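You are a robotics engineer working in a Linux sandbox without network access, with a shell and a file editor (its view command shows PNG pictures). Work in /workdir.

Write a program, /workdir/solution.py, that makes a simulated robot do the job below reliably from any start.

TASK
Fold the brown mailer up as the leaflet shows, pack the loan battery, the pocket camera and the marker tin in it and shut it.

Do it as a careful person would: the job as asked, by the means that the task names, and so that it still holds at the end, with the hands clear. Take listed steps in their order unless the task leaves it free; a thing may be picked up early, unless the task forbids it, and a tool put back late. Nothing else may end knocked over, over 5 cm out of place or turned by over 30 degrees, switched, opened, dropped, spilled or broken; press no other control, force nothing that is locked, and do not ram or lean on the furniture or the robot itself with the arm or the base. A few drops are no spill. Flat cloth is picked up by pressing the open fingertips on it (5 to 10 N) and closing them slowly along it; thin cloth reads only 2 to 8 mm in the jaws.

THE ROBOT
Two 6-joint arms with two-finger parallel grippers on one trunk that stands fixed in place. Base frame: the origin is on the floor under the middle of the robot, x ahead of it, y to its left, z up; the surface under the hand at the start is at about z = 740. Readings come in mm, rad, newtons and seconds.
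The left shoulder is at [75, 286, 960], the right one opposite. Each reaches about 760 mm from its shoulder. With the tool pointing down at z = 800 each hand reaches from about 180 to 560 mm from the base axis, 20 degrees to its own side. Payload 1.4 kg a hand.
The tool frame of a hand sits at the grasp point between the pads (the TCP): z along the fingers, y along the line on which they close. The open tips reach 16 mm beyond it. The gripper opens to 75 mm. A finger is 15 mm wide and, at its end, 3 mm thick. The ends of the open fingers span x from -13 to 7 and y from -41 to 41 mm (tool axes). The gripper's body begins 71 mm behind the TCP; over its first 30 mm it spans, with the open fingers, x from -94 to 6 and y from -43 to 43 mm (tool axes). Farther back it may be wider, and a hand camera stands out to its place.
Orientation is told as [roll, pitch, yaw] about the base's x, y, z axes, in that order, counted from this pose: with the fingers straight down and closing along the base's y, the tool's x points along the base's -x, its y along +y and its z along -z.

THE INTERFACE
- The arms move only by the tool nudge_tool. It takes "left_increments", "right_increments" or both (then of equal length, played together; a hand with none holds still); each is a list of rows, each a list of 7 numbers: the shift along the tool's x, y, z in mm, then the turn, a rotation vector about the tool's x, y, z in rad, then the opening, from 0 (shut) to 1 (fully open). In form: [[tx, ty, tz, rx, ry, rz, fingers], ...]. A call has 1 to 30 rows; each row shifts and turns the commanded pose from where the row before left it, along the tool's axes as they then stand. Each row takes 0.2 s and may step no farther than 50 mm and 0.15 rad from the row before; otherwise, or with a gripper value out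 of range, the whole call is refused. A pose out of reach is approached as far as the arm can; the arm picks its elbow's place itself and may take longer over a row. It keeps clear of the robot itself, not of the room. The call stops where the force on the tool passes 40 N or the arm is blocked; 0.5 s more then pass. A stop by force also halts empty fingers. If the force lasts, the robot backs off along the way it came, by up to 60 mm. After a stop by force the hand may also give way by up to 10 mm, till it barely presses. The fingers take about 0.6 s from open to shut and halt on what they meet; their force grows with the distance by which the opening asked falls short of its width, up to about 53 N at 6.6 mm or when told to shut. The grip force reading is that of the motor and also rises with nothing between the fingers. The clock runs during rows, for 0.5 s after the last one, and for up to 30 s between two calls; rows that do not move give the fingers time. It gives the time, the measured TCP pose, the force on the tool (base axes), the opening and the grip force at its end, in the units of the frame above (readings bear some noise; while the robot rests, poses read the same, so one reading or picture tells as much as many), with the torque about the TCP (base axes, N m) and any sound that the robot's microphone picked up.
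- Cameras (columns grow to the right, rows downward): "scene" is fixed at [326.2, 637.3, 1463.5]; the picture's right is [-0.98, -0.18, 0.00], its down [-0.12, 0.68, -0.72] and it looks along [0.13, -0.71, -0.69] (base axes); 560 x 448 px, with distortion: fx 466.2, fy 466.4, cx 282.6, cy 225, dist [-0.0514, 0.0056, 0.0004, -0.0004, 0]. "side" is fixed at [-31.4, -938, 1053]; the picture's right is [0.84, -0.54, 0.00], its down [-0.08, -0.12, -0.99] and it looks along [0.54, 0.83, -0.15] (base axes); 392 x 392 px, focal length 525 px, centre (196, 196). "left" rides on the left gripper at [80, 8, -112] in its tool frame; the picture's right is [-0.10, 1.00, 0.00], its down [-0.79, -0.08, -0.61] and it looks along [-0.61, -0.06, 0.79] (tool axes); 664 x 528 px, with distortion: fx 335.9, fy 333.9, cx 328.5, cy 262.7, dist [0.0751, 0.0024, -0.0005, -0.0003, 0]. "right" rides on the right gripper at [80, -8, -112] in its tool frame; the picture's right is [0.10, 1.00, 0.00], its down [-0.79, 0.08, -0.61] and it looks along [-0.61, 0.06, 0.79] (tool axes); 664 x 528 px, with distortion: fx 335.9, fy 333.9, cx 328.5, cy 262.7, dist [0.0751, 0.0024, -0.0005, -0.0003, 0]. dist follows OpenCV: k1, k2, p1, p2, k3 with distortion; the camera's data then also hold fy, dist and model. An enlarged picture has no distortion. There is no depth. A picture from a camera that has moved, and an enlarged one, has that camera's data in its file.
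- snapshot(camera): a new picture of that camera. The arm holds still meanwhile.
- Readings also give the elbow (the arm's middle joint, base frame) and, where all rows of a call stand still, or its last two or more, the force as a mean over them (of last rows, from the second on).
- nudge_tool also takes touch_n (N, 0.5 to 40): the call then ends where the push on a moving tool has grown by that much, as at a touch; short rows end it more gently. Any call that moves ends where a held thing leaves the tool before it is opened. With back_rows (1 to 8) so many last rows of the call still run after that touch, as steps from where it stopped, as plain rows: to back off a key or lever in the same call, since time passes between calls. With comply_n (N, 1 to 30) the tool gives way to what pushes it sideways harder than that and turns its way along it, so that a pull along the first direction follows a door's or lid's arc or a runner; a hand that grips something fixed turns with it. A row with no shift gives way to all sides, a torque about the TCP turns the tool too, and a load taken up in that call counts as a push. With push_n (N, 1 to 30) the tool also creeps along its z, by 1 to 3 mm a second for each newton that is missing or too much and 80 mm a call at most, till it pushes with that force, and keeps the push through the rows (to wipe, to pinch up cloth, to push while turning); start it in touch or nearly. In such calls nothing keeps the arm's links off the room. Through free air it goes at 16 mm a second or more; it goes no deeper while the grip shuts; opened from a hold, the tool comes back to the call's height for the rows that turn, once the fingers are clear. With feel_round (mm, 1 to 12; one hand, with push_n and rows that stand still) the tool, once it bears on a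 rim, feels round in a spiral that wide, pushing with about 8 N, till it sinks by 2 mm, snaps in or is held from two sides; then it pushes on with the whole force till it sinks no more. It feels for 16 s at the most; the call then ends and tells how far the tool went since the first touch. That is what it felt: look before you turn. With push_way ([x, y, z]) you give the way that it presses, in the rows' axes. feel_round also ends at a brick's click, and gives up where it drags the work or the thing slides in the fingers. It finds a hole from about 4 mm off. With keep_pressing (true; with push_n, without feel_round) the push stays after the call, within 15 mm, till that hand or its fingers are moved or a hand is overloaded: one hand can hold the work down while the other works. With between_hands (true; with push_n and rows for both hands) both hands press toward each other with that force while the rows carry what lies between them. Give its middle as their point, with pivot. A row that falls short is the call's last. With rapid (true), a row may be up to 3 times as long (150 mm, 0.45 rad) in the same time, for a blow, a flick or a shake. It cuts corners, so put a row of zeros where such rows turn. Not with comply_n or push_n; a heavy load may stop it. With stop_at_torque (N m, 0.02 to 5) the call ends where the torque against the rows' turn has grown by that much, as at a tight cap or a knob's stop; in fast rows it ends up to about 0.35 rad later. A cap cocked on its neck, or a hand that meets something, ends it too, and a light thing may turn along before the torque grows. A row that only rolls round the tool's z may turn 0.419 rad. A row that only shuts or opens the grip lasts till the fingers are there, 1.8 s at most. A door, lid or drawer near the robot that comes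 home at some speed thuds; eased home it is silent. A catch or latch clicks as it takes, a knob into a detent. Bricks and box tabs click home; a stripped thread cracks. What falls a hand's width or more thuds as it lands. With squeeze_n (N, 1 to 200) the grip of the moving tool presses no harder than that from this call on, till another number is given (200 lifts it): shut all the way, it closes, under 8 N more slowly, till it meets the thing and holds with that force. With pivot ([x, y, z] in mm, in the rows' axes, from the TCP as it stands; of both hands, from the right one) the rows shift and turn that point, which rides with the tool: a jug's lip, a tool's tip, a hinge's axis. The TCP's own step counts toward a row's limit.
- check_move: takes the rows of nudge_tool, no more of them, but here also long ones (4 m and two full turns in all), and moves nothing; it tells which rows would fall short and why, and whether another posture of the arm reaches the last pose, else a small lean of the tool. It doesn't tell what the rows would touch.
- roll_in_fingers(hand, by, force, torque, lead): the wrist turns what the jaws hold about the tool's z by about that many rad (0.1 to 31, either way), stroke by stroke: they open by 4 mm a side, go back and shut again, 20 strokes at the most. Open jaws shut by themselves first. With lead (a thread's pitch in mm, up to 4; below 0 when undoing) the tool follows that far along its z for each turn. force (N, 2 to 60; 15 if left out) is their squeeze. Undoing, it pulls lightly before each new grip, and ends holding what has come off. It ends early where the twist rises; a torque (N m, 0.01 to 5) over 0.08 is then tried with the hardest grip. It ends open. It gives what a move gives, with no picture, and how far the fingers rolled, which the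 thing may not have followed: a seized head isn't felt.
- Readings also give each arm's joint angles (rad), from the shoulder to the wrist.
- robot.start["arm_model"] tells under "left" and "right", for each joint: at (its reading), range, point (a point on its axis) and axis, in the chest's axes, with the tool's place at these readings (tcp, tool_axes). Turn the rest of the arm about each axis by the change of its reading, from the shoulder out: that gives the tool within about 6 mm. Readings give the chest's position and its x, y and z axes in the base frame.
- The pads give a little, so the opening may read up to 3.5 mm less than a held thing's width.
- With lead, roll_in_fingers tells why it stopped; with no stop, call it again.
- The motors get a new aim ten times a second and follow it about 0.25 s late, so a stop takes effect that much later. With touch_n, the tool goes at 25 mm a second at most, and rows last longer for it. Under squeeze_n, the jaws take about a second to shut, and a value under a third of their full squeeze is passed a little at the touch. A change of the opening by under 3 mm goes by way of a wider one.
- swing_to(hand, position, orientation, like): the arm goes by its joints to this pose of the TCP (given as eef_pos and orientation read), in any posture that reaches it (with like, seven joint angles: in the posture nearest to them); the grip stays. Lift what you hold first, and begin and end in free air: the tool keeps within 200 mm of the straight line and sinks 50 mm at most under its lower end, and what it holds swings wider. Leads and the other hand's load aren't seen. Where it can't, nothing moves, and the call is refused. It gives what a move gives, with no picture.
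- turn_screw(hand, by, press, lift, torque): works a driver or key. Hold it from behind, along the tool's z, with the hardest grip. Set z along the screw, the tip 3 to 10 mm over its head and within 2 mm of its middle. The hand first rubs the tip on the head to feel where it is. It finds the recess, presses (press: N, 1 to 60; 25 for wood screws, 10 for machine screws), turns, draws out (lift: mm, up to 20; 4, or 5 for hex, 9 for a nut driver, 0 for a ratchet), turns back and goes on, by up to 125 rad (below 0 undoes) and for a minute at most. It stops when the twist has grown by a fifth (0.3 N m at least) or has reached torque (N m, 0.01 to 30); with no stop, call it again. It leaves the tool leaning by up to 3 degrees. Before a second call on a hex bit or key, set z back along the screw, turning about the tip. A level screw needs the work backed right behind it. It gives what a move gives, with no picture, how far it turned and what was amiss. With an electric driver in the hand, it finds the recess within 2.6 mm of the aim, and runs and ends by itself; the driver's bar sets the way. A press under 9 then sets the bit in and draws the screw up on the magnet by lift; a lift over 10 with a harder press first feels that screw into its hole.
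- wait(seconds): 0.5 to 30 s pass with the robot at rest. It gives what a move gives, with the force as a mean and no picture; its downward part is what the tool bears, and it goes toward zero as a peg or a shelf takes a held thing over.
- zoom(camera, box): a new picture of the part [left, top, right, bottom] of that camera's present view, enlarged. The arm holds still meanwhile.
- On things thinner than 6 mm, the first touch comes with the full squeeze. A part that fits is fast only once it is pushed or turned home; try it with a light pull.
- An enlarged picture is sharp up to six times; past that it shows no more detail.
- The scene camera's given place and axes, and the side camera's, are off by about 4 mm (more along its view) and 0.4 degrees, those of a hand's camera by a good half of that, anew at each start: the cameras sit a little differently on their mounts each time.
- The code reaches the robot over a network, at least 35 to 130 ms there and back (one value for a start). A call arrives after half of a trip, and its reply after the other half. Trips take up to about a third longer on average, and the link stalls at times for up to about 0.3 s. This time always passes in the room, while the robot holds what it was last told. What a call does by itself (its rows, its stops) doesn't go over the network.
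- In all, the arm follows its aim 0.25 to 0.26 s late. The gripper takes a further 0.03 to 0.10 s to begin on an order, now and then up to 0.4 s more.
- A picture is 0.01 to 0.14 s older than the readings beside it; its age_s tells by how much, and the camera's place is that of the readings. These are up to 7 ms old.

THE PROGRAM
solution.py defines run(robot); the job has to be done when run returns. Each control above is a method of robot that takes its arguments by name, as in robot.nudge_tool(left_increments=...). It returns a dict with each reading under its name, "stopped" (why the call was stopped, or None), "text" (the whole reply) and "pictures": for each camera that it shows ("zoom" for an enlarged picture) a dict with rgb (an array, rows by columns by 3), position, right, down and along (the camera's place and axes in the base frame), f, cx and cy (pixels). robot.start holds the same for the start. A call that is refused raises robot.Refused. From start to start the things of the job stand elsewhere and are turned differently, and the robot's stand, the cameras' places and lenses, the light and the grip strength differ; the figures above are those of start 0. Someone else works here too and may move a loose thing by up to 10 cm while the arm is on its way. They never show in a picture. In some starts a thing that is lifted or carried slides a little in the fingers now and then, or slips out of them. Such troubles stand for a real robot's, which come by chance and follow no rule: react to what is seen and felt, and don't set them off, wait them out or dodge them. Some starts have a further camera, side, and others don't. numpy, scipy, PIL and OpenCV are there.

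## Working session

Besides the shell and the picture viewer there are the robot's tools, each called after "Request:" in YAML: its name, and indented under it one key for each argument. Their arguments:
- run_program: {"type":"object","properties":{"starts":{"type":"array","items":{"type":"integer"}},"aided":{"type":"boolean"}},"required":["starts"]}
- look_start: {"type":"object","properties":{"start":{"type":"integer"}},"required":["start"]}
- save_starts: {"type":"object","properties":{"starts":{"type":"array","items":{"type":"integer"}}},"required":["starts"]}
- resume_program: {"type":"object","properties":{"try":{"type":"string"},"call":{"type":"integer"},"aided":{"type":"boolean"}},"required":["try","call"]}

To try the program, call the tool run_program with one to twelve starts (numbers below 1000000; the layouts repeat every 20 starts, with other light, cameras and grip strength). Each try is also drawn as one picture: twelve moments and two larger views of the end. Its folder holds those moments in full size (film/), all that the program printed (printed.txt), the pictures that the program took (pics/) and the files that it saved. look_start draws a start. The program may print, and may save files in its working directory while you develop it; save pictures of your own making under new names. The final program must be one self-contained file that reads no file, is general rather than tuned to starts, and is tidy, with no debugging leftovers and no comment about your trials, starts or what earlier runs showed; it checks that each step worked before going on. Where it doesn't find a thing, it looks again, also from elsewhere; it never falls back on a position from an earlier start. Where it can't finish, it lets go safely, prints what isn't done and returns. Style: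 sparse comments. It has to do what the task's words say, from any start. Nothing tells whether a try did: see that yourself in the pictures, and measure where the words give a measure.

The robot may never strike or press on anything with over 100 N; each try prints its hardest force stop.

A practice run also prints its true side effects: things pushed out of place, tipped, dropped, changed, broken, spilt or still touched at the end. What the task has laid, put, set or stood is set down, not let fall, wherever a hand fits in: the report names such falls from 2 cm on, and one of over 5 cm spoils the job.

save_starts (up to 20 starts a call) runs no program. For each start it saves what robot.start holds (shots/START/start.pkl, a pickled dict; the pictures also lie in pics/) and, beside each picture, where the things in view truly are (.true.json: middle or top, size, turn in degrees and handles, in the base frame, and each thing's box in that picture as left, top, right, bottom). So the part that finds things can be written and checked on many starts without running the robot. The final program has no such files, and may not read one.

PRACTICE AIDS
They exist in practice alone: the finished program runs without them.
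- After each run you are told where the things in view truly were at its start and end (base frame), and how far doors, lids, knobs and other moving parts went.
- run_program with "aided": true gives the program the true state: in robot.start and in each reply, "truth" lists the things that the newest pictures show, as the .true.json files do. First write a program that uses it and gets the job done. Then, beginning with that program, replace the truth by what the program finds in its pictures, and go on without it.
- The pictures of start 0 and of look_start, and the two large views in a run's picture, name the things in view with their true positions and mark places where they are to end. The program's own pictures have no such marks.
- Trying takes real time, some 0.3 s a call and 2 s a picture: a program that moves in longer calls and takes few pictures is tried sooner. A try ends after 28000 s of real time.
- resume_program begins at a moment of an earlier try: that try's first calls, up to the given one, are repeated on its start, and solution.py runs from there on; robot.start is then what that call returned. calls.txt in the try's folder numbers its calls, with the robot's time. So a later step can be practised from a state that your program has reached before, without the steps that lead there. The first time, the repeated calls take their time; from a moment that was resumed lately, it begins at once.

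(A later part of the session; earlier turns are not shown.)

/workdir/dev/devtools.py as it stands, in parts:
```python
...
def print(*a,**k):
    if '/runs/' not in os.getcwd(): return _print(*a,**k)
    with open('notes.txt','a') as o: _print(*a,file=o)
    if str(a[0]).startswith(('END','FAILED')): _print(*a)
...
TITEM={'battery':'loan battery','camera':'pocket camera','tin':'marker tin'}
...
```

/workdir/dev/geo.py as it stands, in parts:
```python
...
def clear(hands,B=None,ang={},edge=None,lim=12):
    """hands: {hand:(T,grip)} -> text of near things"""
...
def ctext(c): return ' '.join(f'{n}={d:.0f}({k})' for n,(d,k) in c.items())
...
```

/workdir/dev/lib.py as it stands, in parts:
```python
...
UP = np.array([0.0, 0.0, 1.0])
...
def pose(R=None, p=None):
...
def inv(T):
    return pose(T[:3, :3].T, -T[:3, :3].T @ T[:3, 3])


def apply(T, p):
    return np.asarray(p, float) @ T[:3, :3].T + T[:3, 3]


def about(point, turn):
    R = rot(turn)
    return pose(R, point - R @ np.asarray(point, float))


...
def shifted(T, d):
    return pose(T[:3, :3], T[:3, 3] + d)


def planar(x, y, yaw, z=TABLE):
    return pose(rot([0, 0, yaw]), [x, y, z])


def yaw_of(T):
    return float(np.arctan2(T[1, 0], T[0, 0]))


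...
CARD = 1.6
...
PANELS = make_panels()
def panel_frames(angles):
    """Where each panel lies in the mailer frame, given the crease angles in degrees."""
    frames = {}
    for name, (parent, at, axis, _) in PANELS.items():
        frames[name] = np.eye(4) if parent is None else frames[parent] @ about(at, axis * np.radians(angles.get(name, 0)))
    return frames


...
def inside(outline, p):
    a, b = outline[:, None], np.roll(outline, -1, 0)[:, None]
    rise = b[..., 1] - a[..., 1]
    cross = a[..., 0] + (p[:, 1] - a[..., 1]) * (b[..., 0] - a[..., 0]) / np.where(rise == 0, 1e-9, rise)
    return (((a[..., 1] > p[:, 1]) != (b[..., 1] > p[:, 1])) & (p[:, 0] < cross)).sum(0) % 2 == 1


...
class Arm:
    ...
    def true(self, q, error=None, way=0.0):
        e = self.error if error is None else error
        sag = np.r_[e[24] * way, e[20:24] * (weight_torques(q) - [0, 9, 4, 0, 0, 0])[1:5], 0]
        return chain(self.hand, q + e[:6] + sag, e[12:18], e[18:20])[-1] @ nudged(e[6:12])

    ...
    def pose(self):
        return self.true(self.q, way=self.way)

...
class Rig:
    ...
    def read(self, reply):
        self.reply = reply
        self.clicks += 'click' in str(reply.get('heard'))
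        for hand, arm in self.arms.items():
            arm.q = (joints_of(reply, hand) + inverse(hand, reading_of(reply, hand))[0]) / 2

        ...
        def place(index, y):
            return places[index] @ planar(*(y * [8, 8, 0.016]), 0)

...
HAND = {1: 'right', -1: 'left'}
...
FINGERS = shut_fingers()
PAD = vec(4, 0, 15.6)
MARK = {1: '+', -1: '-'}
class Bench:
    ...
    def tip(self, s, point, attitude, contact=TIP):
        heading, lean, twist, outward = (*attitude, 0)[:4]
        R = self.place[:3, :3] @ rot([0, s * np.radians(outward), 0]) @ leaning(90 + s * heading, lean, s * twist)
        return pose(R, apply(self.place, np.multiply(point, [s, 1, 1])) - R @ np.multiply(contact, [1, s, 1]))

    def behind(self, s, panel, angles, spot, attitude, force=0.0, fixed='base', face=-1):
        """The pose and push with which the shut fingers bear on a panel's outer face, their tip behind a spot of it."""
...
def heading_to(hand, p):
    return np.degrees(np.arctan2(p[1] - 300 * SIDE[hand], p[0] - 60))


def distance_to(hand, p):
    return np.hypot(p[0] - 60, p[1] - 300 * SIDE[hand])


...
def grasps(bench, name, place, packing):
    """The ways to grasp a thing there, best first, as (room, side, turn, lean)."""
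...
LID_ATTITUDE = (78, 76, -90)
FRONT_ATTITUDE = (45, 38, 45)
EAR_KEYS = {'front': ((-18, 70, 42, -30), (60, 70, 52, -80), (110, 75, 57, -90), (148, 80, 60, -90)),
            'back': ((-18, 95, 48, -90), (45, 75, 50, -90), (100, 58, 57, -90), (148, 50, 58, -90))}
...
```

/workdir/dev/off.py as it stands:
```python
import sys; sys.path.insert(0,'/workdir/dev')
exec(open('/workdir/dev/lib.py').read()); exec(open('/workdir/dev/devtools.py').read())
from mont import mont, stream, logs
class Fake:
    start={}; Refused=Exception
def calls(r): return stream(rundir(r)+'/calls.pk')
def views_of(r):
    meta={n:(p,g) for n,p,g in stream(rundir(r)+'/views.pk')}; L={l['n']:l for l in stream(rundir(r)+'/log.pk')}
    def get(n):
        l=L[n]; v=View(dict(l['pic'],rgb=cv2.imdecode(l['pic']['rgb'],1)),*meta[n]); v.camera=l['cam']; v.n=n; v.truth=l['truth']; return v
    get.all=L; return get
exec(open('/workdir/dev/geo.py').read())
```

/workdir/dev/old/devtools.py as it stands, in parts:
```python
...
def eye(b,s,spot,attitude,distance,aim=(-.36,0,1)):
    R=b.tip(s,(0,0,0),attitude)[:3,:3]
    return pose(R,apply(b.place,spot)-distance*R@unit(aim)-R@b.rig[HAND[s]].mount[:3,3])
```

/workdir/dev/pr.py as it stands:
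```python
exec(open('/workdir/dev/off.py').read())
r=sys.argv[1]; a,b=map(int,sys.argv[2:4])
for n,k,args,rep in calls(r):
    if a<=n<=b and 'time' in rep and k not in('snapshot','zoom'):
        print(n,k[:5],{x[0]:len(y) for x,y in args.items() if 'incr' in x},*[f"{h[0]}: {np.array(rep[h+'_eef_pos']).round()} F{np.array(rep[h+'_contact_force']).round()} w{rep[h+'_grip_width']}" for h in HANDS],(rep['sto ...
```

```bash
cd /workdir/dev; python3 pr.py 59s6 615 622; python3 - <<'E'
exec(open('off.py').read())
for n,k,a,r in calls('59s6'):
    if n in (619,): print(r['text'][:900])
E
grep -n "" ../runs/059_start9/notes.txt | tail -42 | cut -c1-150; grep -n "" ../runs/059_start5/notes.txt | tail -30 | cut -c1-150
```

```text
615 nudge {'l': 3} l: [384. 198. 805.] F[-1.  0.  0.] w0.0 r: [398. -51. 755.] F[-1. -2. 18.] w0.2 
616 nudge {'l': 26} l: [388.  57. 831.] F[-1.  1.  1.] w0.0 r: [399. -51. 755.] F[-2. -1. 18.] w0.2 
618 nudge {'l': 4} l: [388.  78. 826.] F[0. 0. 0.] w52.3 r: [399. -51. 755.] F[-2. -2. 18.] w0.2 
619 nudge {'l': 11} l: [383.  99. 783.] F[-1.  1. -1.] w28.1 r: [404. -46. 760.] F[-0.  0.  1.] w0.2 stopped in row 11 (left hand): the held thing left the tool;
620 nudge {'r': 8} l: [385.  99. 784.] F[-0.  1.  0.] w25.0 r: [388. -78. 816.] F[ 0.  1. -2.] w0.2 
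621 nudge {'l': 8} l: [354.  96. 841.] F[ 1. -1. -1.] w35.7 r: [388. -78. 816.] F[1. 0. 0.] w0.2 
622 nudge {'r': 3} l: [354.  96. 841.] F[ 0.  1. -0.] w35.7 r: [388. -78. 868.] F[0. 0. 0.] w0.2 
time: 1197.7
left_eef_pos: [383.4, 99.3, 783.3]
left_orientation: [0.023, -0.616, 0.022]
left_contact_force: [-0.8, 1.1, -0.7]
left_moment: [-0.03, -0.01, 0.02]
left_grip_width: 28.1
left_finger_force: 0.4
left_joint angles: [0.663, 0.44, 0.0, 2.217, -0.003, 1.963, 0.595]
left_elbow: [164.5, 219.6, 1198.2]
right_eef_pos: [404.1, -46.1, 759.8]
right_orientation: [-0.014, -0.637, 1.108]
right_contact_force: [-0.2, 0.5, 0.6]
right_moment: [0.02, 0.0, 0.0]
right_grip_width: 0.2
right_finger_force: 44.6
right_joint angles: [0.564, 0.607, 0.0, 2.086, -0.122, 1.271, -0.45]
right_elbow: [206.2, -208.3, 1177.0]
left joints allow a turn about the tool's z of: [2.793, -1.396]
chest position: [0.1, 0.1, 959.9]
chest axes: [[1.0, 0.0, 0.0], [0.0, 1.0, 0.0], [0.0, 0.0, 1.0]]
stops so far: 1, the hardest at 40 N
stopped in row 11 (left hand): the held thing left the tool; the commanded pose is now the 
1:   32 misfit 11 [0.5 0.5 0.6 0.7 0.7 0.7 0.8 0.9 0.9 1.  1.5]
2:   33 scene [ 2.8 -0.8  3.  -0.1 -0.1  0.5]
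3:   33 off [ 1.1  1.   0.   0.   0.  -0.5]
4:   36 FOUND battery left [-0.6  1.5] 0 0.86 
5:   42 FOUND camera right [-0.8  3.1] -1 1.0 
6:   36 MISSED tin left [127.7 386.7]
7:   42 FOUND tin right [-2.7 -0.9] 0 1.0 
8:   45 FOUND tin right [-0.1 -2.2] 0 1.0 
9:   46 table 193.0 -300.0 322.5 -1 [343.    2.8]
10:   51 drag (array([-115. ,  -72. ,    1.6]), array([-50. , 222. ,   1.6])) 0.45 1.0 [[-15.6   3.3   0.3]
11: [-12.6  -3.2  -1.3]]
12:   58 support 214 39
13:  58 SEE  | moved 32,-42,-18 | err 0.6,1.3,0.4  0.1s t=89 
14:   62 drag (array([-115. ,  -72. ,    1.6]), array([-50. , 222. ,   1.6])) 0.35000000000000003 1.0 [[-9.3  2.4  1. ]
15: [-1.1 -0.6 -2.2]]
16:   69 support 185 39
17:  69 SEE  | moved 9,-21,-9 | err 0.8,1.8,0.3  0.1s t=111 
18:   74 drag (array([-115. ,  -72. ,    1.6]), array([ 50. , 222. ,   1.6])) 0.6000000000000001 1.0 [[-6.4 -7.   2.4]
19: [12.5  6.  -0.1]]
20:   81 support 212 24
21:  81 SEE  | moved 3,-4,-5 | err 0.7,0.7,0.2  0.1s t=134 
22:   86 drag (array([-178. ,    0. ,    1.6]), array([115. ,  75. ,   1.6])) 1.0 1.0 [[-9.8 -6.7  0.7]
23: [12.9  1.7 -0. ]]
24:   93 support 234 94
25:  93 SEE  | moved 4,-1,-1 | err 1.0,0.1,0.6  0.1s t=157 
26:   96 FOUND battery left [-2.   0.5] 0 0.95 
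27:   98 hover battery 0.0 [ 0. -0.  0.]
28:While trying to move the battery: it has moved
29:   103 MISSED battery left [462.2 192.7]
30:   104 MISSED battery scene [125.8 365.7]
31:   110 MISSED battery left [500.3 143.2]
32:FAILED the battery was not found locate<clear_zones<prepare<job<guarded
33:END t 192.6 calls 118 cpu 7
71:   217 searched 44 236
72:  217 SEE t+=21 i+=3 | moved 44,-10,1 | err 37.8,41.4,-1.1 F:-3 0.6s t=393 TRACKBAD
73:   222 pinched 1.0:  t+=33 i+=11 | 4,-4,2 tilt 2
74:   226 lifted:  o+=5 t+=27 i+=5 o-=3 | 7,-6,-1 tilt 26
75:   230 propped:  o+=2 t+=22 i+=3 | 5,-9,1 tilt 2
76:   233 hold 1 [ 3.7 -3.6 -1.5]
77:   235 back over:  B=73 lid=6 w-=19 | 5,-8,0 tilt 0
78:   241 hold 1 [ 2.1 -0.8 -0.7]
79:   244 back over:  lid=14 be+=-7 o+=-0 be-=-6 o-=-0 w-=15 | 5,-8,0 tilt 0
80:   250 support 242 14
81:  250 SEE B=87 be+=-1 | moved 5,-8,0 | err -0.8,1.0,0.1  0.1s t=485 
82:   255 FOUND battery left [-1.9  0.5] 0 0.94 
83:   257 hover battery 1.0 [-0.9  0.8 -0.2]
84:   260 width battery 39.4
85:   261 width battery 39.4
86:   262 put battery [-2.2 -0.8 -1.1]
87:   266 FOUND battery left [-1.3 -0.8] 0 1.0 
88:   270 FOUND tin right [ 0.7 -0. ] 0 0.99 
89:   272 hover tin 0.95 [-0.2 -0.4  0. ]
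90:While trying to move the tin: stopped in row 6 (right hand): the held thing left the tool; the commanded pose is now the measured one
91:   278 settle right True 1.3
92:   281 settle left True 1.1
93:   286 MISSED tin right [363.1 167.7]
94:   287 MISSED tin scene [266.4 339. ]
95:   290 MISSED tin right [155.2 154.4]
96:   293 MISSED tin right [308.9 135.7]
97:   304 MISSED tin left [427.4 323.9]
98:   306 MISSED tin left [142.8 224.9]
99:FAILED the tin was not found locate<clear_zones<fold_and_pack<job<guarded
100:END t 581.8 calls 308 cpu 13
```

```bash
cd /workdir/dev; python3 mont.py 59s9:96,98,103,104 59s5:272,286,287 59s10:517 4 1600; python3 pr.py 59s5 271 277; python3 pr.py 59s9 94 99; grep -A12 -i "truly\|side effect" ../runs/059_start5/*.txt | cut -c1-250 | head -30; ls ../runs/059_start5 | head -20
```

```text
7
271 nudge {'r': 7} l: [291. 334. 965.] F[-2.  1.  0.] w74.7 r: [ 483. -172.  809.] F[0. 1. 0.] w69.9 
273 nudge {'r': 5} l: [291. 334. 965.] F[-1.  0.  0.] w74.7 r: [ 482. -171.  765.] F[-0. -1.  0.] w69.9 
274 nudge {'r': 6} l: [291. 334. 965.] F[-0. -1. -0.] w74.7 r: [ 481. -173.  763.] F[1. 0. 2.] w44.6 
275 nudge {'r': 6} l: [291. 335. 965.] F[-0.  0.  0.] w74.7 r: [ 482. -173.  825.] F[-0.  1.  1.] w15.0 stopped in row 6 (right hand): the held thing left the tool;
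276 nudge {'r': 9} l: [291. 335. 965.] F[0. 0. 0.] w74.7 r: [ 463. -171.  891.] F[ 0. -0.  0.] w26.6 
277 nudge {'l': 8} l: [ 291.  336. 1034.] F[-2. -1. -0.] w74.7 r: [ 463. -171.  891.] F[-0. -0. -1.] w26.6 
94 nudge {'l': 11, 'r': 11} l: [286. 334. 962.] F[-1. -0.  0.] w74.9 r: [ 291. -330.  960.] F[ 0. -0. -0.] w75.2 
95 nudge {'l': 9} l: [441. 308. 834.] F[-0.  1. -0.] w74.9 r: [ 291. -330.  960.] F[-1.  1. -1.] w75.2 
97 nudge {'l': 10} l: [438. 315. 806.] F[-1. -1. -0.] w63.9 r: [ 291. -330.  960.] F[ 0. -1. -1.] w75.2 
99 nudge {'r': 8} l: [438. 315. 806.] F[0. 0. 1.] w63.9 r: [ 291. -332. 1028.] F[-1.  0. -2.] w75.2 
calls.pk
calls.txt
ck_110.pkl
ck_122.pkl
ck_133.pkl
ck_149.pkl
ck_161.pkl
ck_169.pkl
ck_201.pkl
ck_217.pkl
ck_250.pkl
ck_98.pkl
film
film.png
log.pk
notes.txt
pics
printed.txt
solution.py
tracks.pk
```

View /workdir/pics/m.png

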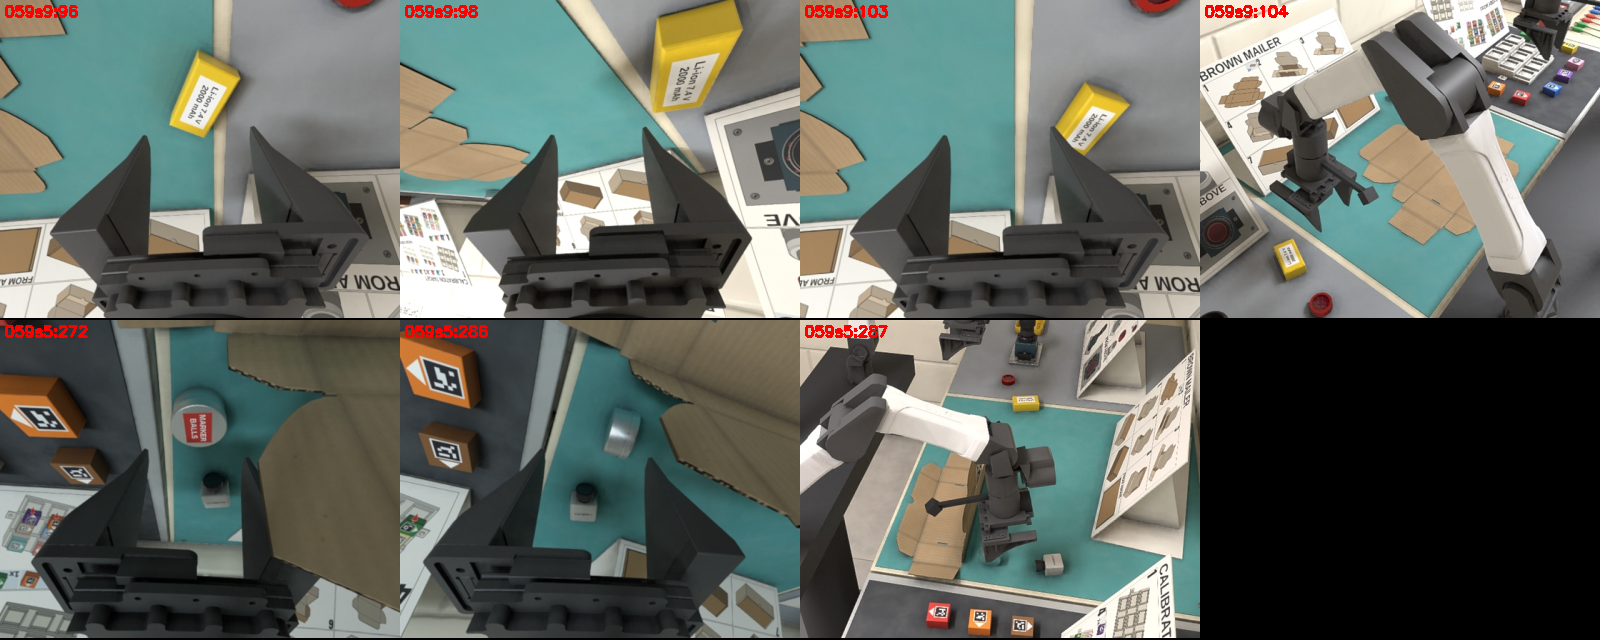

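```bash
cd /workdir/dev; ls ../shots | tr '\n' ' '; cat > t11.py <<'E'
exec(open('/workdir/dev/off.py').read()); import json
for n in range(20):
    st=pickle.load(open(f'/workdir/shots/{n}/start.pkl','rb')); Fake.start=st; rig=Rig(Fake()); b=Bench(rig,planar(405,0,-np.pi/2))
    T={}
    for f in glob.glob(f'/workdir/shots/{n}/pics/*.true.json'):
        j=json.load(open(f)); j=j if isinstance(j,list) else j.get('things',j)
        for t in j: T[t['name']]=t
    out=[]
    for name,tn in TITEM.items():
        if tn not in T: out.append(name+' ?'); continue
        t=T[tn]; P=planar(*t['centre'][:2],np.radians(t['yaw']))@(planar(0,0,-np.pi/2,0)@pose(p=[-9,0,0]) if name=='camera' else np.eye(4))
        h='left' if P[1,3]>0 else 'right'
        out.append(f"{name} {P[0,3]:.0f},{P[1,3]:.0f} d{distance_to(h,P[:3,3]):.0f} a{(np.degrees(yaw_of(P))-heading_to(h,P[:3,3])+90)%180-90:.0f} {len(grasps(b,name,P,True))}/{len(grasps(b,name,P,False))}")
    print(n,' | '.join(out))
E
python3 t11.py; grep -n "battery" ../runs/059_start10/notes.txt | head
```

```text
0 1 10 11 12 13 14 15 16 17 18 19 2 3 4 5 6 7 8 9 0 battery 453,262 d395 a82 2/8 | camera 669,-294 d609 a50 0/1 | tin 509,-238 d453 a85 11/44
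1 battery 448,295 d388 a29 1/4 | camera 467,-255 d410 a-34 1/8 | tin 634,-215 d580 a35 5/11
2 battery 514,283 d454 a56 1/4 | camera 624,-216 d570 a-59 0/3 | tin 427,-236 d373 a-67 10/43
3 battery 407,199 d361 a-41 1/4 | camera 379,-335 d321 a43 1/8 | tin 532,-304 d472 a67 10/44
4 battery 504,325 d445 a-29 1/4 | camera 471,-205 d422 a88 2/12 | tin 398,-228 d346 a-65 10/43
5 battery 399,390 d351 a32 1/4 | camera 551,-97 d532 a65 1/6 | tin 467,-110 d449 a-3 16/55
6 battery 568,258 d510 a-6 1/3 | camera 691,-175 d643 a11 0/1 | tin 624,-271 d565 a-49 6/12
7 battery 515,233 d460 a-78 2/7 | camera 546,-236 d491 a-74 1/10 | tin 474,-214 d423 a-88 10/44
8 battery 708,207 d655 a21 0/0 | camera 365,-230 d313 a-23 1/9 | tin 688,-151 d645 a-32 0/2
9 battery 444,313 d384 a-30 1/4 | camera 442,-213 d392 a-34 1/8 | tin 658,-183 d609 a64 3/8
10 battery 693,303 d633 a81 0/0 | camera 518,-153 d482 a-85 2/12 | tin 618,-160 d575 a-47 6/12
11 battery 552,138 d518 a79 1/4 | camera 452,-399 d404 a-58 1/8 | tin 593,-276 d534 a-41 7/21
12 battery 438,325 d379 a-49 1/4 | camera 572,-209 d520 a-34 1/6 | tin 681,-236 d624 a-29 0/4
13 battery 526,234 d471 a13 1/4 | camera 449,-217 d398 a31 1/8 | tin 528,-125 d500 a54 10/45
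14 battery 466,350 d409 a-8 1/4 | camera 565,-247 d508 a-88 1/9 | tin 519,-162 d479 a25 10/43
15 battery 405,378 d354 a53 1/4 | camera 536,-170 d493 a-19 1/10 | tin 557,-96 d537 a78 7/24
16 battery 528,292 d468 a30 1/4 | camera 483,-219 d431 a-52 1/8 | tin 259,-168 d239 a-67 3/12
17 battery 604,276 d545 a-73 0/1 | camera 720,-264 d661 a-53 0/0 | tin 595,-231 d539 a-63 7/20
18 battery 584,137 d549 a-62 1/2 | camera 570,-282 d511 a-62 1/7 | tin 361,-289 d301 a-16 10/42
19 battery 486,183 d442 a60 1/4 | camera 580,-295 d520 a-59 1/6 | tin 399,-323 d340 a28 10/43
4:   38 MISSED battery left [436.5 341.7]
5:   41 FOUND battery left [-5.5  0.7] 1 0.77 
6:   44 MISSED battery right [575.1 404.6]
179:   518 FOUND battery left [-2.2  4.1] -1 1.0 
180:While trying to pack the battery: there is no way to move it aside
183:   530 FOUND battery left [-0.8  5.8] -1 1.0 
184:While trying to pack the battery: there is no way to move it aside
187:   542 FOUND battery left [-2.4  4. ] -1 1.0 
188:While trying to pack the battery: there is no way to move it aside
191:   554 FOUND battery left [-2.3  4. ] -1 0.99 
```

```bash
cd /workdir/dev; cat > t10.py <<'E'
exec(open('/workdir/dev/off.py').read()); exec(open('/workdir/dev/geo.py').read())
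for s,xc,yc in ((-1,405,10),(1,445,-15),(-1,343,3)):
  b=Bench(None,planar(xc,yc,-np.pi/2)); m=MARK[-s]
  def tl(angle,lift=0): return shifted(about(apply(b.place,[0,-103,0]),b.place[:3,0]*np.radians(angle))@b.place,lift*UP)
  print('---',s,xc)
  for v in (180,):
   for ang,lift in ((27,14),(26,0),(20,0),(14,0),(9,0)):
    print(v,ang,lift,[ctext({k:x for k,x in clear({HAND[s]:(b.tip(s,(u,v,32),LID_ATTITUDE),0)},tl(ang,lift),{'top'+m:35},xc-100,22).items() if 'table' not in k}) for u in (155,100,60)])
b=Bench(None,planar(405,10,-np.pi/2))
print('ear contact')
for wall in ('front','back'):
 keys=np.array(EAR_KEYS[wall],float)
 for spot in ((127,66),(134,61)):
  out=[]
  for a in (0,10,20,30,45,60,90,120):
    att=[np.interp(a,keys[:,0],keys[:,i]) for i in (1,2,3)]; ang={wall:86,wall+' ear+':a}
    T,_=b.behind(1,wall+' ear+',ang,(spot[0],spot[1]*(1 if wall=='back' else -1)),att)
    P=apply(inv(b.place@panel_frames(ang)[wall+' ear+'])@T,FINGERS); P=P[inside(PANELS[wall+' ear+'][3],P)]; c=P[P[:,2].argmax()]
    out.append(f'{a}:r{c[0]-93.4:.0f} h{abs(c[1])-51:.0f} z{apply(T,FINGERS)[:,2].min()-740:.0f}')
  print(wall,spot,out)
print('front push')
for u in (-55,-65,-75):
  for a in (70,100,130,160):
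    T,_=b.behind(1,'front',{'front':a},(u,-86),FRONT_ATTITUDE); H=b.tip(-1,(135,0,CARD),(55,42,-45),PAD)
    P=apply(inv(b.place@panel_frames({'front':a})['front'])@T,FINGERS); P=P[inside(PANELS['front'][3],P)]; c=P[P[:,2].argmax()]
    print(u,a,c[:2],ctext({k:x for k,x in clear({'right':(T,0),'left':(H,0)},b.place,{'front':min(a,145),'back':88,'top-':25},None,30).items() if k in('arms','r:lid','r:reach','l:front ear-','r:back','r:wing+')}))
E
python3 t10.py
```

```text
--- -1 405
180 27 14 ['', 'l:inner-=20(cam)', 'l:back ear-=10(cam) l:outer-=17(cam) l:top-=20(cam) l:inner-=15(cam)']
180 26 0 ['', 'l:inner-=19(cam)', 'l:back ear-=6(cam) l:outer-=17(cam) l:top-=18(cam) l:inner-=14(cam)']
180 20 0 ['', 'l:inner-=13(cam)', 'l:back ear-=10(cam) l:outer-=10(cam) l:top-=13(cam) l:inner-=7(cam) l:wing-=1(body)']
180 14 0 ['', 'l:inner-=9(cam) l:wing-=11(finger)', 'l:lid=13(finger) l:back ear-=13(cam) l:outer-=8(cam) l:top-=7(cam) l:inner-=7(cam) l:wing-=-1(finger)']
180 9 0 ['', 'l:lid=14(tip) l:inner-=14(cam) l:wing-=-1(tip)', 'l:lid=-1(tip) l:tuck=5(tip) l:back ear-=18(cam) l:outer-=14(cam) l:top-=13(cam) l:inner-=13(cam) l:wing-=-1(finger)']
--- 1 445
180 27 14 ['r:reach=-15()', 'r:reach=1() r:inner+=20(cam)', 'r:reach=6() r:back ear+=10(cam) r:outer+=18(cam) r:top+=21(cam) r:inner+=15(cam)']
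180 26 0 ['r:reach=-15()', 'r:reach=1() r:inner+=19(cam)', 'r:reach=6() r:back ear+=5(cam) r:outer+=17(cam) r:top+=19(cam) r:inner+=13(cam)']
180 20 0 ['r:reach=-15()', 'r:reach=1() r:inner+=13(cam)', 'r:reach=6() r:back ear+=10(cam) r:outer+=10(cam) r:top+=12(cam) r:inner+=7(cam) r:wing+=1(body)']
180 14 0 ['r:reach=-15()', 'r:reach=1() r:inner+=8(cam) r:wing+=11(finger)', 'r:reach=6() r:lid=13(finger) r:back ear+=14(cam) r:outer+=8(cam) r:top+=7(cam) r:inner+=6(cam) r:wing+=-1(finger)']
180 9 0 ['r:reach=-15()', 'r:reach=1() r:lid=14(tip) r:inner+=14(cam) r:wing+=-1(tip)', 'r:reach=6() r:lid=-1(tip) r:tuck=5(tip) r:back ear+=18(cam) r:outer+=14(cam) r:top+=13(cam) r:inner+=13(cam) r:wing+=-1(finger)']
--- -1 343
180 27 14 ['', 'l:inner-=20(cam)', 'l:back ear-=10(cam) l:outer-=17(cam) l:top-=20(cam) l:inner-=15(cam)']
180 26 0 ['', 'l:inner-=19(cam)', 'l:back ear-=6(cam) l:outer-=17(cam) l:top-=18(cam) l:inner-=14(cam)']
180 20 0 ['', 'l:inner-=13(cam)', 'l:back ear-=10(cam) l:outer-=10(cam) l:top-=13(cam) l:inner-=7(cam) l:wing-=1(body)']
180 14 0 ['', 'l:inner-=9(cam) l:wing-=11(finger)', 'l:lid=13(finger) l:back ear-=13(cam) l:outer-=8(cam) l:top-=7(cam) l:inner-=7(cam) l:wing-=-1(finger)']
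180 9 0 ['', 'l:lid=14(tip) l:inner-=14(cam) l:wing-=-1(tip)', 'l:lid=-1(tip) l:tuck=5(tip) l:back ear-=18(cam) l:outer-=14(cam) l:top-=13(cam) l:inner-=13(cam) l:wing-=-1(finger)']
ear contact
front (127, 66) ['0:r43 h36 z10', '10:r46 h30 z11', '20:r42 h35 z12', '30:r46 h34 z13', '45:r47 h28 z14', '60:r39 h17 z15', '90:r28 h17 z16', '120:r30 h17 z16']
front (134, 61) ['0:r47 h24 z5', '10:r45 h34 z6', '20:r46 h25 z7', '30:r46 h20 z8', '45:r46 h15 z9', '60:r46 h12 z10', '90:r35 h12 z11', '120:r37 h12 z11']
back (127, 66) ['0:r45 h34 z13', '10:r35 h20 z14', '20:r33 h16 z14', '30:r34 h16 z15', '45:r35 h16 z15', '60:r36 h17 z16', '90:r38 h17 z16', '120:r40 h17 z16']
back (134, 61) ['0:r47 h23 z8', '10:r42 h15 z9', '20:r40 h11 z9', '30:r41 h11 z10', '45:r42 h11 z11', '60:r43 h12 z11', '90:r45 h12 z12', '120:r47 h12 z11']
front push
-55 70 [ -64.6 -102.2] 
-55 100 [-49.4 -84.9] l:front ear-=23(finger)
-55 130 [-49.4 -86.6] l:front ear-=12(finger)
-55 160 [-49.9 -83.3] l:front ear-=9(tip)
-65 70 [ -74.6 -102.2] 
-65 100 [-59.4 -84.9] l:front ear-=23(finger)
-65 130 [-59.4 -86.6] l:front ear-=12(finger)
-65 160 [-59.9 -83.3] l:front ear-=9(tip)
-75 70 [ -84.6 -102.2] 
-75 100 [-69.4 -84.9] l:front ear-=23(finger)
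-75 130 [-69.4 -86.6] l:front ear-=12(finger)
-75 160 [-69.9 -83.3] l:front ear-=9(tip)
```

```bash
cd /workdir/dev; cat > t10.py <<'E'
exec(open('/workdir/dev/off.py').read()); exec(open('/workdir/dev/geo.py').read())
for s,xc,yc in ((1,445,-15),):
  b=Bench(None,planar(xc,yc,-np.pi/2)); m=MARK[-s]
  def tl(angle,lift=0,back=0): return shifted(about(apply(b.place,[0,-103,0]),b.place[:3,0]*np.radians(angle))@b.place,lift*UP-[back,0,0])
  for ang,lift,back in ((30,8,10),(28,0,10),(20,0,10),(14,0,10),(11,0,0)):
    print(ang,lift,[ctext({k:x for k,x in clear({HAND[s]:(b.tip(s,(u,v,32),LID_ATTITUDE),0)},tl(ang,lift,back),{'top'+m:35},xc-100,16).items() if 'table' not in k}) for u,v in ((155,152),(125,168),(90,175),(60,175))])
for a in (-18,0,20,45,70):
  res=[]
  for att in [(h,l,t) for h in (15,30,45,60,75) for l in (32,42,52) for t in (-80,-55,-30,-5,20,45)]:
    worst=(99,'')
    for xc,s in ((385,1),(440,-1)):
      b=Bench(None,planar(xc,10,-np.pi/2)); m=MARK[s]; ang={'front':86,'back':88,'front ear'+m:a,'top'+m:22,'wing'+m:10}
      T,_=b.behind(s,'front ear'+m,ang,(130,-64),att)
      P=apply(inv(b.place@panel_frames(ang)['front ear'+m])@T,FINGERS); P=P[inside(PANELS['front ear'+m][3],P)]; h=abs(P[P[:,2]>P[:,2].max()-1,1]).max()-51
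      if h>22: worst=(-99,''); break
      for k,v in clear({HAND[s]:(T,0)},b.place,ang,None,25).items():
        if v[1]!='tip' and k[2:] not in('front ear'+m,): worst=min(worst,(v[0],k+v[1]))
    if worst[0]>5: res.append((round(worst[0]),round(h),att,worst[1]))
  print(a,sorted(res)[::-1][:12])
E
python3 t10.py
```

```text
30 8 ['r:reach=11()', 'r:reach=7()', 'r:reach=8()', 'r:reach=11() r:back ear+=16(cam)']
28 0 ['r:reach=11()', 'r:reach=7()', 'r:reach=8()', 'r:reach=11() r:back ear+=4(cam)']
20 0 ['r:reach=11()', 'r:reach=7()', 'r:reach=8() r:inner+=16(cam)', 'r:reach=11() r:back ear+=9(cam) r:outer+=15(cam) r:inner+=12(cam) r:wing+=2(body)']
14 0 ['r:reach=11()', 'r:reach=7()', 'r:reach=8() r:inner+=12(cam) r:wing+=6(finger)', 'r:reach=11() r:lid=14(finger) r:back ear+=14(cam) r:outer+=11(cam) r:top+=12(cam) r:inner+=10(cam) r:wing+=-0(finger)']
11 0 ['r:reach=11()', 'r:reach=7() r:wing+=11(tip)', 'r:reach=8() r:inner+=8(cam) r:wing+=-1(finger)', 'r:reach=11() r:lid=2(finger) r:tuck=13(finger) r:outer+=10(cam) r:top+=7(cam) r:inner+=7(cam) r:wing+=-1(finger)']
-18 [(24, 21, (60, 42, 45), 'r:reach'), (24, 20, (45, 42, 45), 'r:reach'), (23, 16, (30, 42, 45), 'r:frontfinger'), (16, 21, (30, 32, 45), 'l:frontfinger'), (13, 14, (30, 52, 45), 'l:tablecam'), (12, 21, (75, 52, 45), 'l:tablecam'), (12, 18, (60, 52, 45), 'l:tablecam'), (11, 17, (45, 52, 45), 'r:reach'), (8, 20, (15, 52, 45), 'r:shelfcam')]
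0 [(99, 21, (75, 42, 45), ''), (99, 19, (60, 42, 45), ''), (23, 21, (15, 32, -80), 'r:shelfcam'), (23, 18, (45, 42, 45), 'r:frontfinger'), (16, 22, (45, 32, 45), 'r:frontfinger'), (13, 18, (75, 52, 45), 'l:tablecam'), (13, 17, (60, 52, 45), 'l:tablecam'), (13, 14, (45, 52, 45), 'l:tablecam'), (7, 19, (15, 42, -80), 'r:shelfcam')]
20 [(99, 20, (15, 32, -80), ''), (99, 18, (75, 42, 45), ''), (24, 18, (30, 32, -80), 'r:shelfcam'), (22, 19, (15, 42, -80), 'r:shelfcam'), (20, 20, (45, 32, -80), 'r:shelfcam'), (14, 16, (60, 52, 45), 'l:tablecam'), (14, 15, (75, 52, 45), 'l:tablecam'), (13, 21, (60, 52, -80), 'r:shelfcam'), (10, 19, (30, 42, -80), 'r:shelfcam'), (10, 17, (15, 52, -80), 'r:shelfcam'), (9, 21, (45, 42, -80), 'r:shelfcam')]
45 [(99, 21, (75, 42, -80), ''), (99, 20, (45, 32, -80), ''), (99, 19, (60, 42, -80), ''), (99, 19, (45, 42, -80), ''), (99, 19, (15, 32, -80), ''), (99, 18, (60, 32, -80), ''), (99, 18, (30, 32, -80), ''), (99, 18, (15, 42, -80), ''), (99, 16, (30, 42, -80), ''), (19, 19, (60, 52, -80), 'l:inner-finger'), (19, 16, (15, 52, -80), 'r:reach'), (17, 17, (45, 52, -80), 'r:shelfcam')]
70 [(99, 20, (30, 32, -80), ''), (99, 18, (45, 32, -80), ''), (99, 16, (60, 42, -80), ''), (99, 16, (45, 42, -80), ''), (24, 19, (45, 52, -55), 'l:tablefinger'), (24, 18, (30, 42, -80), 'r:frontfinger'), (23, 21, (45, 42, -55), 'r:frontfinger'), (22, 16, (45, 52, -80), 'l:inner-finger'), (22, 16, (30, 52, -80), 'l:inner-finger'), (21, 21, (15, 32, -80), 'r:frontfinger'), (19, 18, (15, 42, -80), 'r:frontfinger'), (19, 16, (60, 52, -80), 'r:inner+body')]
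```

```bash
cd /workdir/dev; python3 pr.py 59s0 286 296; python3 pr.py 59s0 303 312; python3 mont.py 59s0:285,296,303,322,330,503-504,510,515-519 4 1600; grep -n "50[0-9] \|51[0-9] " ../runs/059_start0/notes.txt | cut -c1-140; python3 pr.py 59s0 499 516
```

```text
288 nudge {'l': 13} l: [494. 181. 786.] F[ 2.  0. -1.] w0.0 r: [397. -90. 757.] F[ 0. -1. 16.] w69.4 
289 nudge {'l': 1} l: [514. 178. 817.] F[ 1. -1. -0.] w0.0 r: [397. -90. 757.] F[ 1.  0. 14.] w69.4 
290 nudge {'l': 2} l: [486. 181. 777.] F[ 3. -0. -1.] w0.0 r: [397. -90. 757.] F[ 1.  0. 15.] w69.4 
291 nudge {'l': 1} l: [510. 178. 806.] F[2. 0. 0.] w0.0 r: [397. -90. 757.] F[ 1.  0. 14.] w69.4 
292 nudge {'l': 1} l: [496. 180. 781.] F[-3. -1.  0.] w0.0 r: [397. -90. 757.] F[-0. -0. 17.] w69.4 
293 nudge {'l': 2} l: [491. 180. 760.] F[-3.  0.  0.] w0.0 r: [397. -90. 757.] F[ 1. -2. 15.] w69.4 
294 nudge {'l': 4} l: [501. 150. 772.] F[0. 8. 6.] w0.0 r: [396. -91. 757.] F[ 2. -1. 13.] w69.1 
295 nudge {'l': 21} l: [435.  84. 749.] F[ 0.  0. -0.] w0.0 r: [396. -91. 757.] F[-1. -1. 16.] w69.1 
304 nudge {'l': 13} l: [498. 175. 785.] F[ 1.  0. -1.] w0.0 r: [396. -91. 757.] F[ 0. -1. 16.] w69.1 
305 nudge {'l': 1} l: [512. 178. 808.] F[ 3. -0. -0.] w0.0 r: [396. -91. 757.] F[ 0. -2. 15.] w69.1 
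306 nudge {'l': 1} l: [498. 176. 781.] F[-2.  0.  1.] w0.0 r: [396. -91. 757.] F[ 0. -2. 16.] w69.1 
307 nudge {'l': 1} l: [509. 178. 796.] F[ 3.  0. -1.] w0.0 r: [396. -91. 757.] F[-0. -2. 16.] w69.1 
308 nudge {'l': 1} l: [500. 176. 786.] F[ 1.  0. -0.] w0.0 r: [396. -91. 757.] F[ 1. -1. 15.] w69.1 
309 nudge {'l': 2} l: [495. 174. 762.] F[ 2. -1. -0.] w0.0 r: [396. -91. 757.] F[-1. -3. 16.] w69.1 
310 nudge {'l': 4} l: [505. 136. 771.] F[-1.  0.  2.] w0.0 r: [396. -91. 757.] F[ 0. -0. 16.] w69.1 
311 nudge {'l': 21} l: [422. 117. 771.] F[-0. -0. -0.] w0.0 r: [402. -90. 761.] F[0. 0. 0.] w69.5 stopped in row 17 (left hand): the force on the tool passed 
312 nudge {'r': 8} l: [424. 116. 772.] F[-1.  0.  1.] w0.0 r: [367. -93. 818.] F[2. 1. 0.] w75.2 
8
93:  265 SEE lid=1 w-=0 | moved -1,0,0 | err -0.2,-1.4,-0.2  0.1s t=510 
194:   501 width camera 53.4
195:   502 width camera 53.4
196:   503 put camera [-1.  -0.9 -2.9]
197:   508 FOUND camera right [-0.8  2.2] 1 1.0 
198:   510 hover camera 0.05 [-1.8  1.6  0.3]
200:   519 support 302 135
201:  519 SEE lid=-2 | moved -3,51,29 | err -2.3,-0.7,-0.5  0.1s t=999 
499 nudge {'r': 5} l: [340. 123. 925.] F[-0.  1. -0.] w74.9 r: [ 674. -280.  766.] F[ 1.  1. -0.] w75.0 
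500 nudge {'r': 6} l: [340. 123. 926.] F[ 0.  0. -0.] w74.9 r: [ 673. -280.  763.] F[ 0. -0. -0.] w53.4 
501 nudge {'r': 6} l: [340. 123. 926.] F[-1. -1. -1.] w74.9 r: [ 672. -283.  819.] F[-1. -0. -0.] w53.4 
502 nudge {'r': 12} l: [340. 123. 926.] F[ 0. -0. -0.] w74.9 r: [ 533. -154.  797.] F[ 0. -1. -0.] w53.4 
503 nudge {'r': 6} l: [340. 123. 926.] F[ 0.  0. -0.] w74.9 r: [ 532. -154.  760.] F[ 1. -1.  0.] w53.4 
504 nudge {'r': 3} l: [340. 123. 926.] F[-1. -0.  0.] w74.9 r: [ 532. -154.  760.] F[0. 1. 0.] w68.5 
505 nudge {'r': 5} l: [340. 123. 926.] F[-1.  0.  0.] w74.9 r: [ 535. -153.  813.] F[ 2.  0. -1.] w68.5 
506 nudge {'r': 8} l: [340. 122. 926.] F[-0.  0.  0.] w74.9 r: [ 373. -233.  894.] F[ 1. -1.  1.] w68.5 
507 nudge {'r': 10} l: [340. 123. 926.] F[-1. -1.  0.] w74.9 r: [ 537. -160.  830.] F[ 2. -1.  0.] w74.6 
509 nudge {'r': 12} l: [340. 123. 926.] F[-0. -0. -0.] w74.9 r: [ 545. -163.  813.] F[4. 2. 0.] w59.5 
511 nudge {'r': 8} l: [340. 123. 926.] F[-1.  1. -1.] w74.9 r: [ 580. -113.  876.] F[2. 2. 0.] w70.3 
512 nudge {'l': 8} l: [324. 148. 989.] F[ 0. -0. -2.] w74.9 r: [ 579. -112.  874.] F[1. 1. 0.] w70.3 
513 nudge {'r': 16} l: [324. 148. 989.] F[-1. -0.  1.] w74.9 r: [ 376. -230.  894.] F[2. 1. 1.] w70.3 
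514 nudge {'l': 9} l: [394. 240. 883.] F[-1.  0.  1.] w74.9 r: [ 376. -231.  894.] F[1. 0. 1.] w70.3 
515 nudge {'r': 10} l: [394. 240. 883.] F[-0.  0. -0.] w74.9 r: [ 338. -115.  937.] F[1. 1. 0.] w74.2 
516 nudge {'l': 9} l: [340. 123. 928.] F[-1.  1. -1.] w74.9 r: [ 337. -115.  937.] F[ 0.  0. -1.] w74.2 
```

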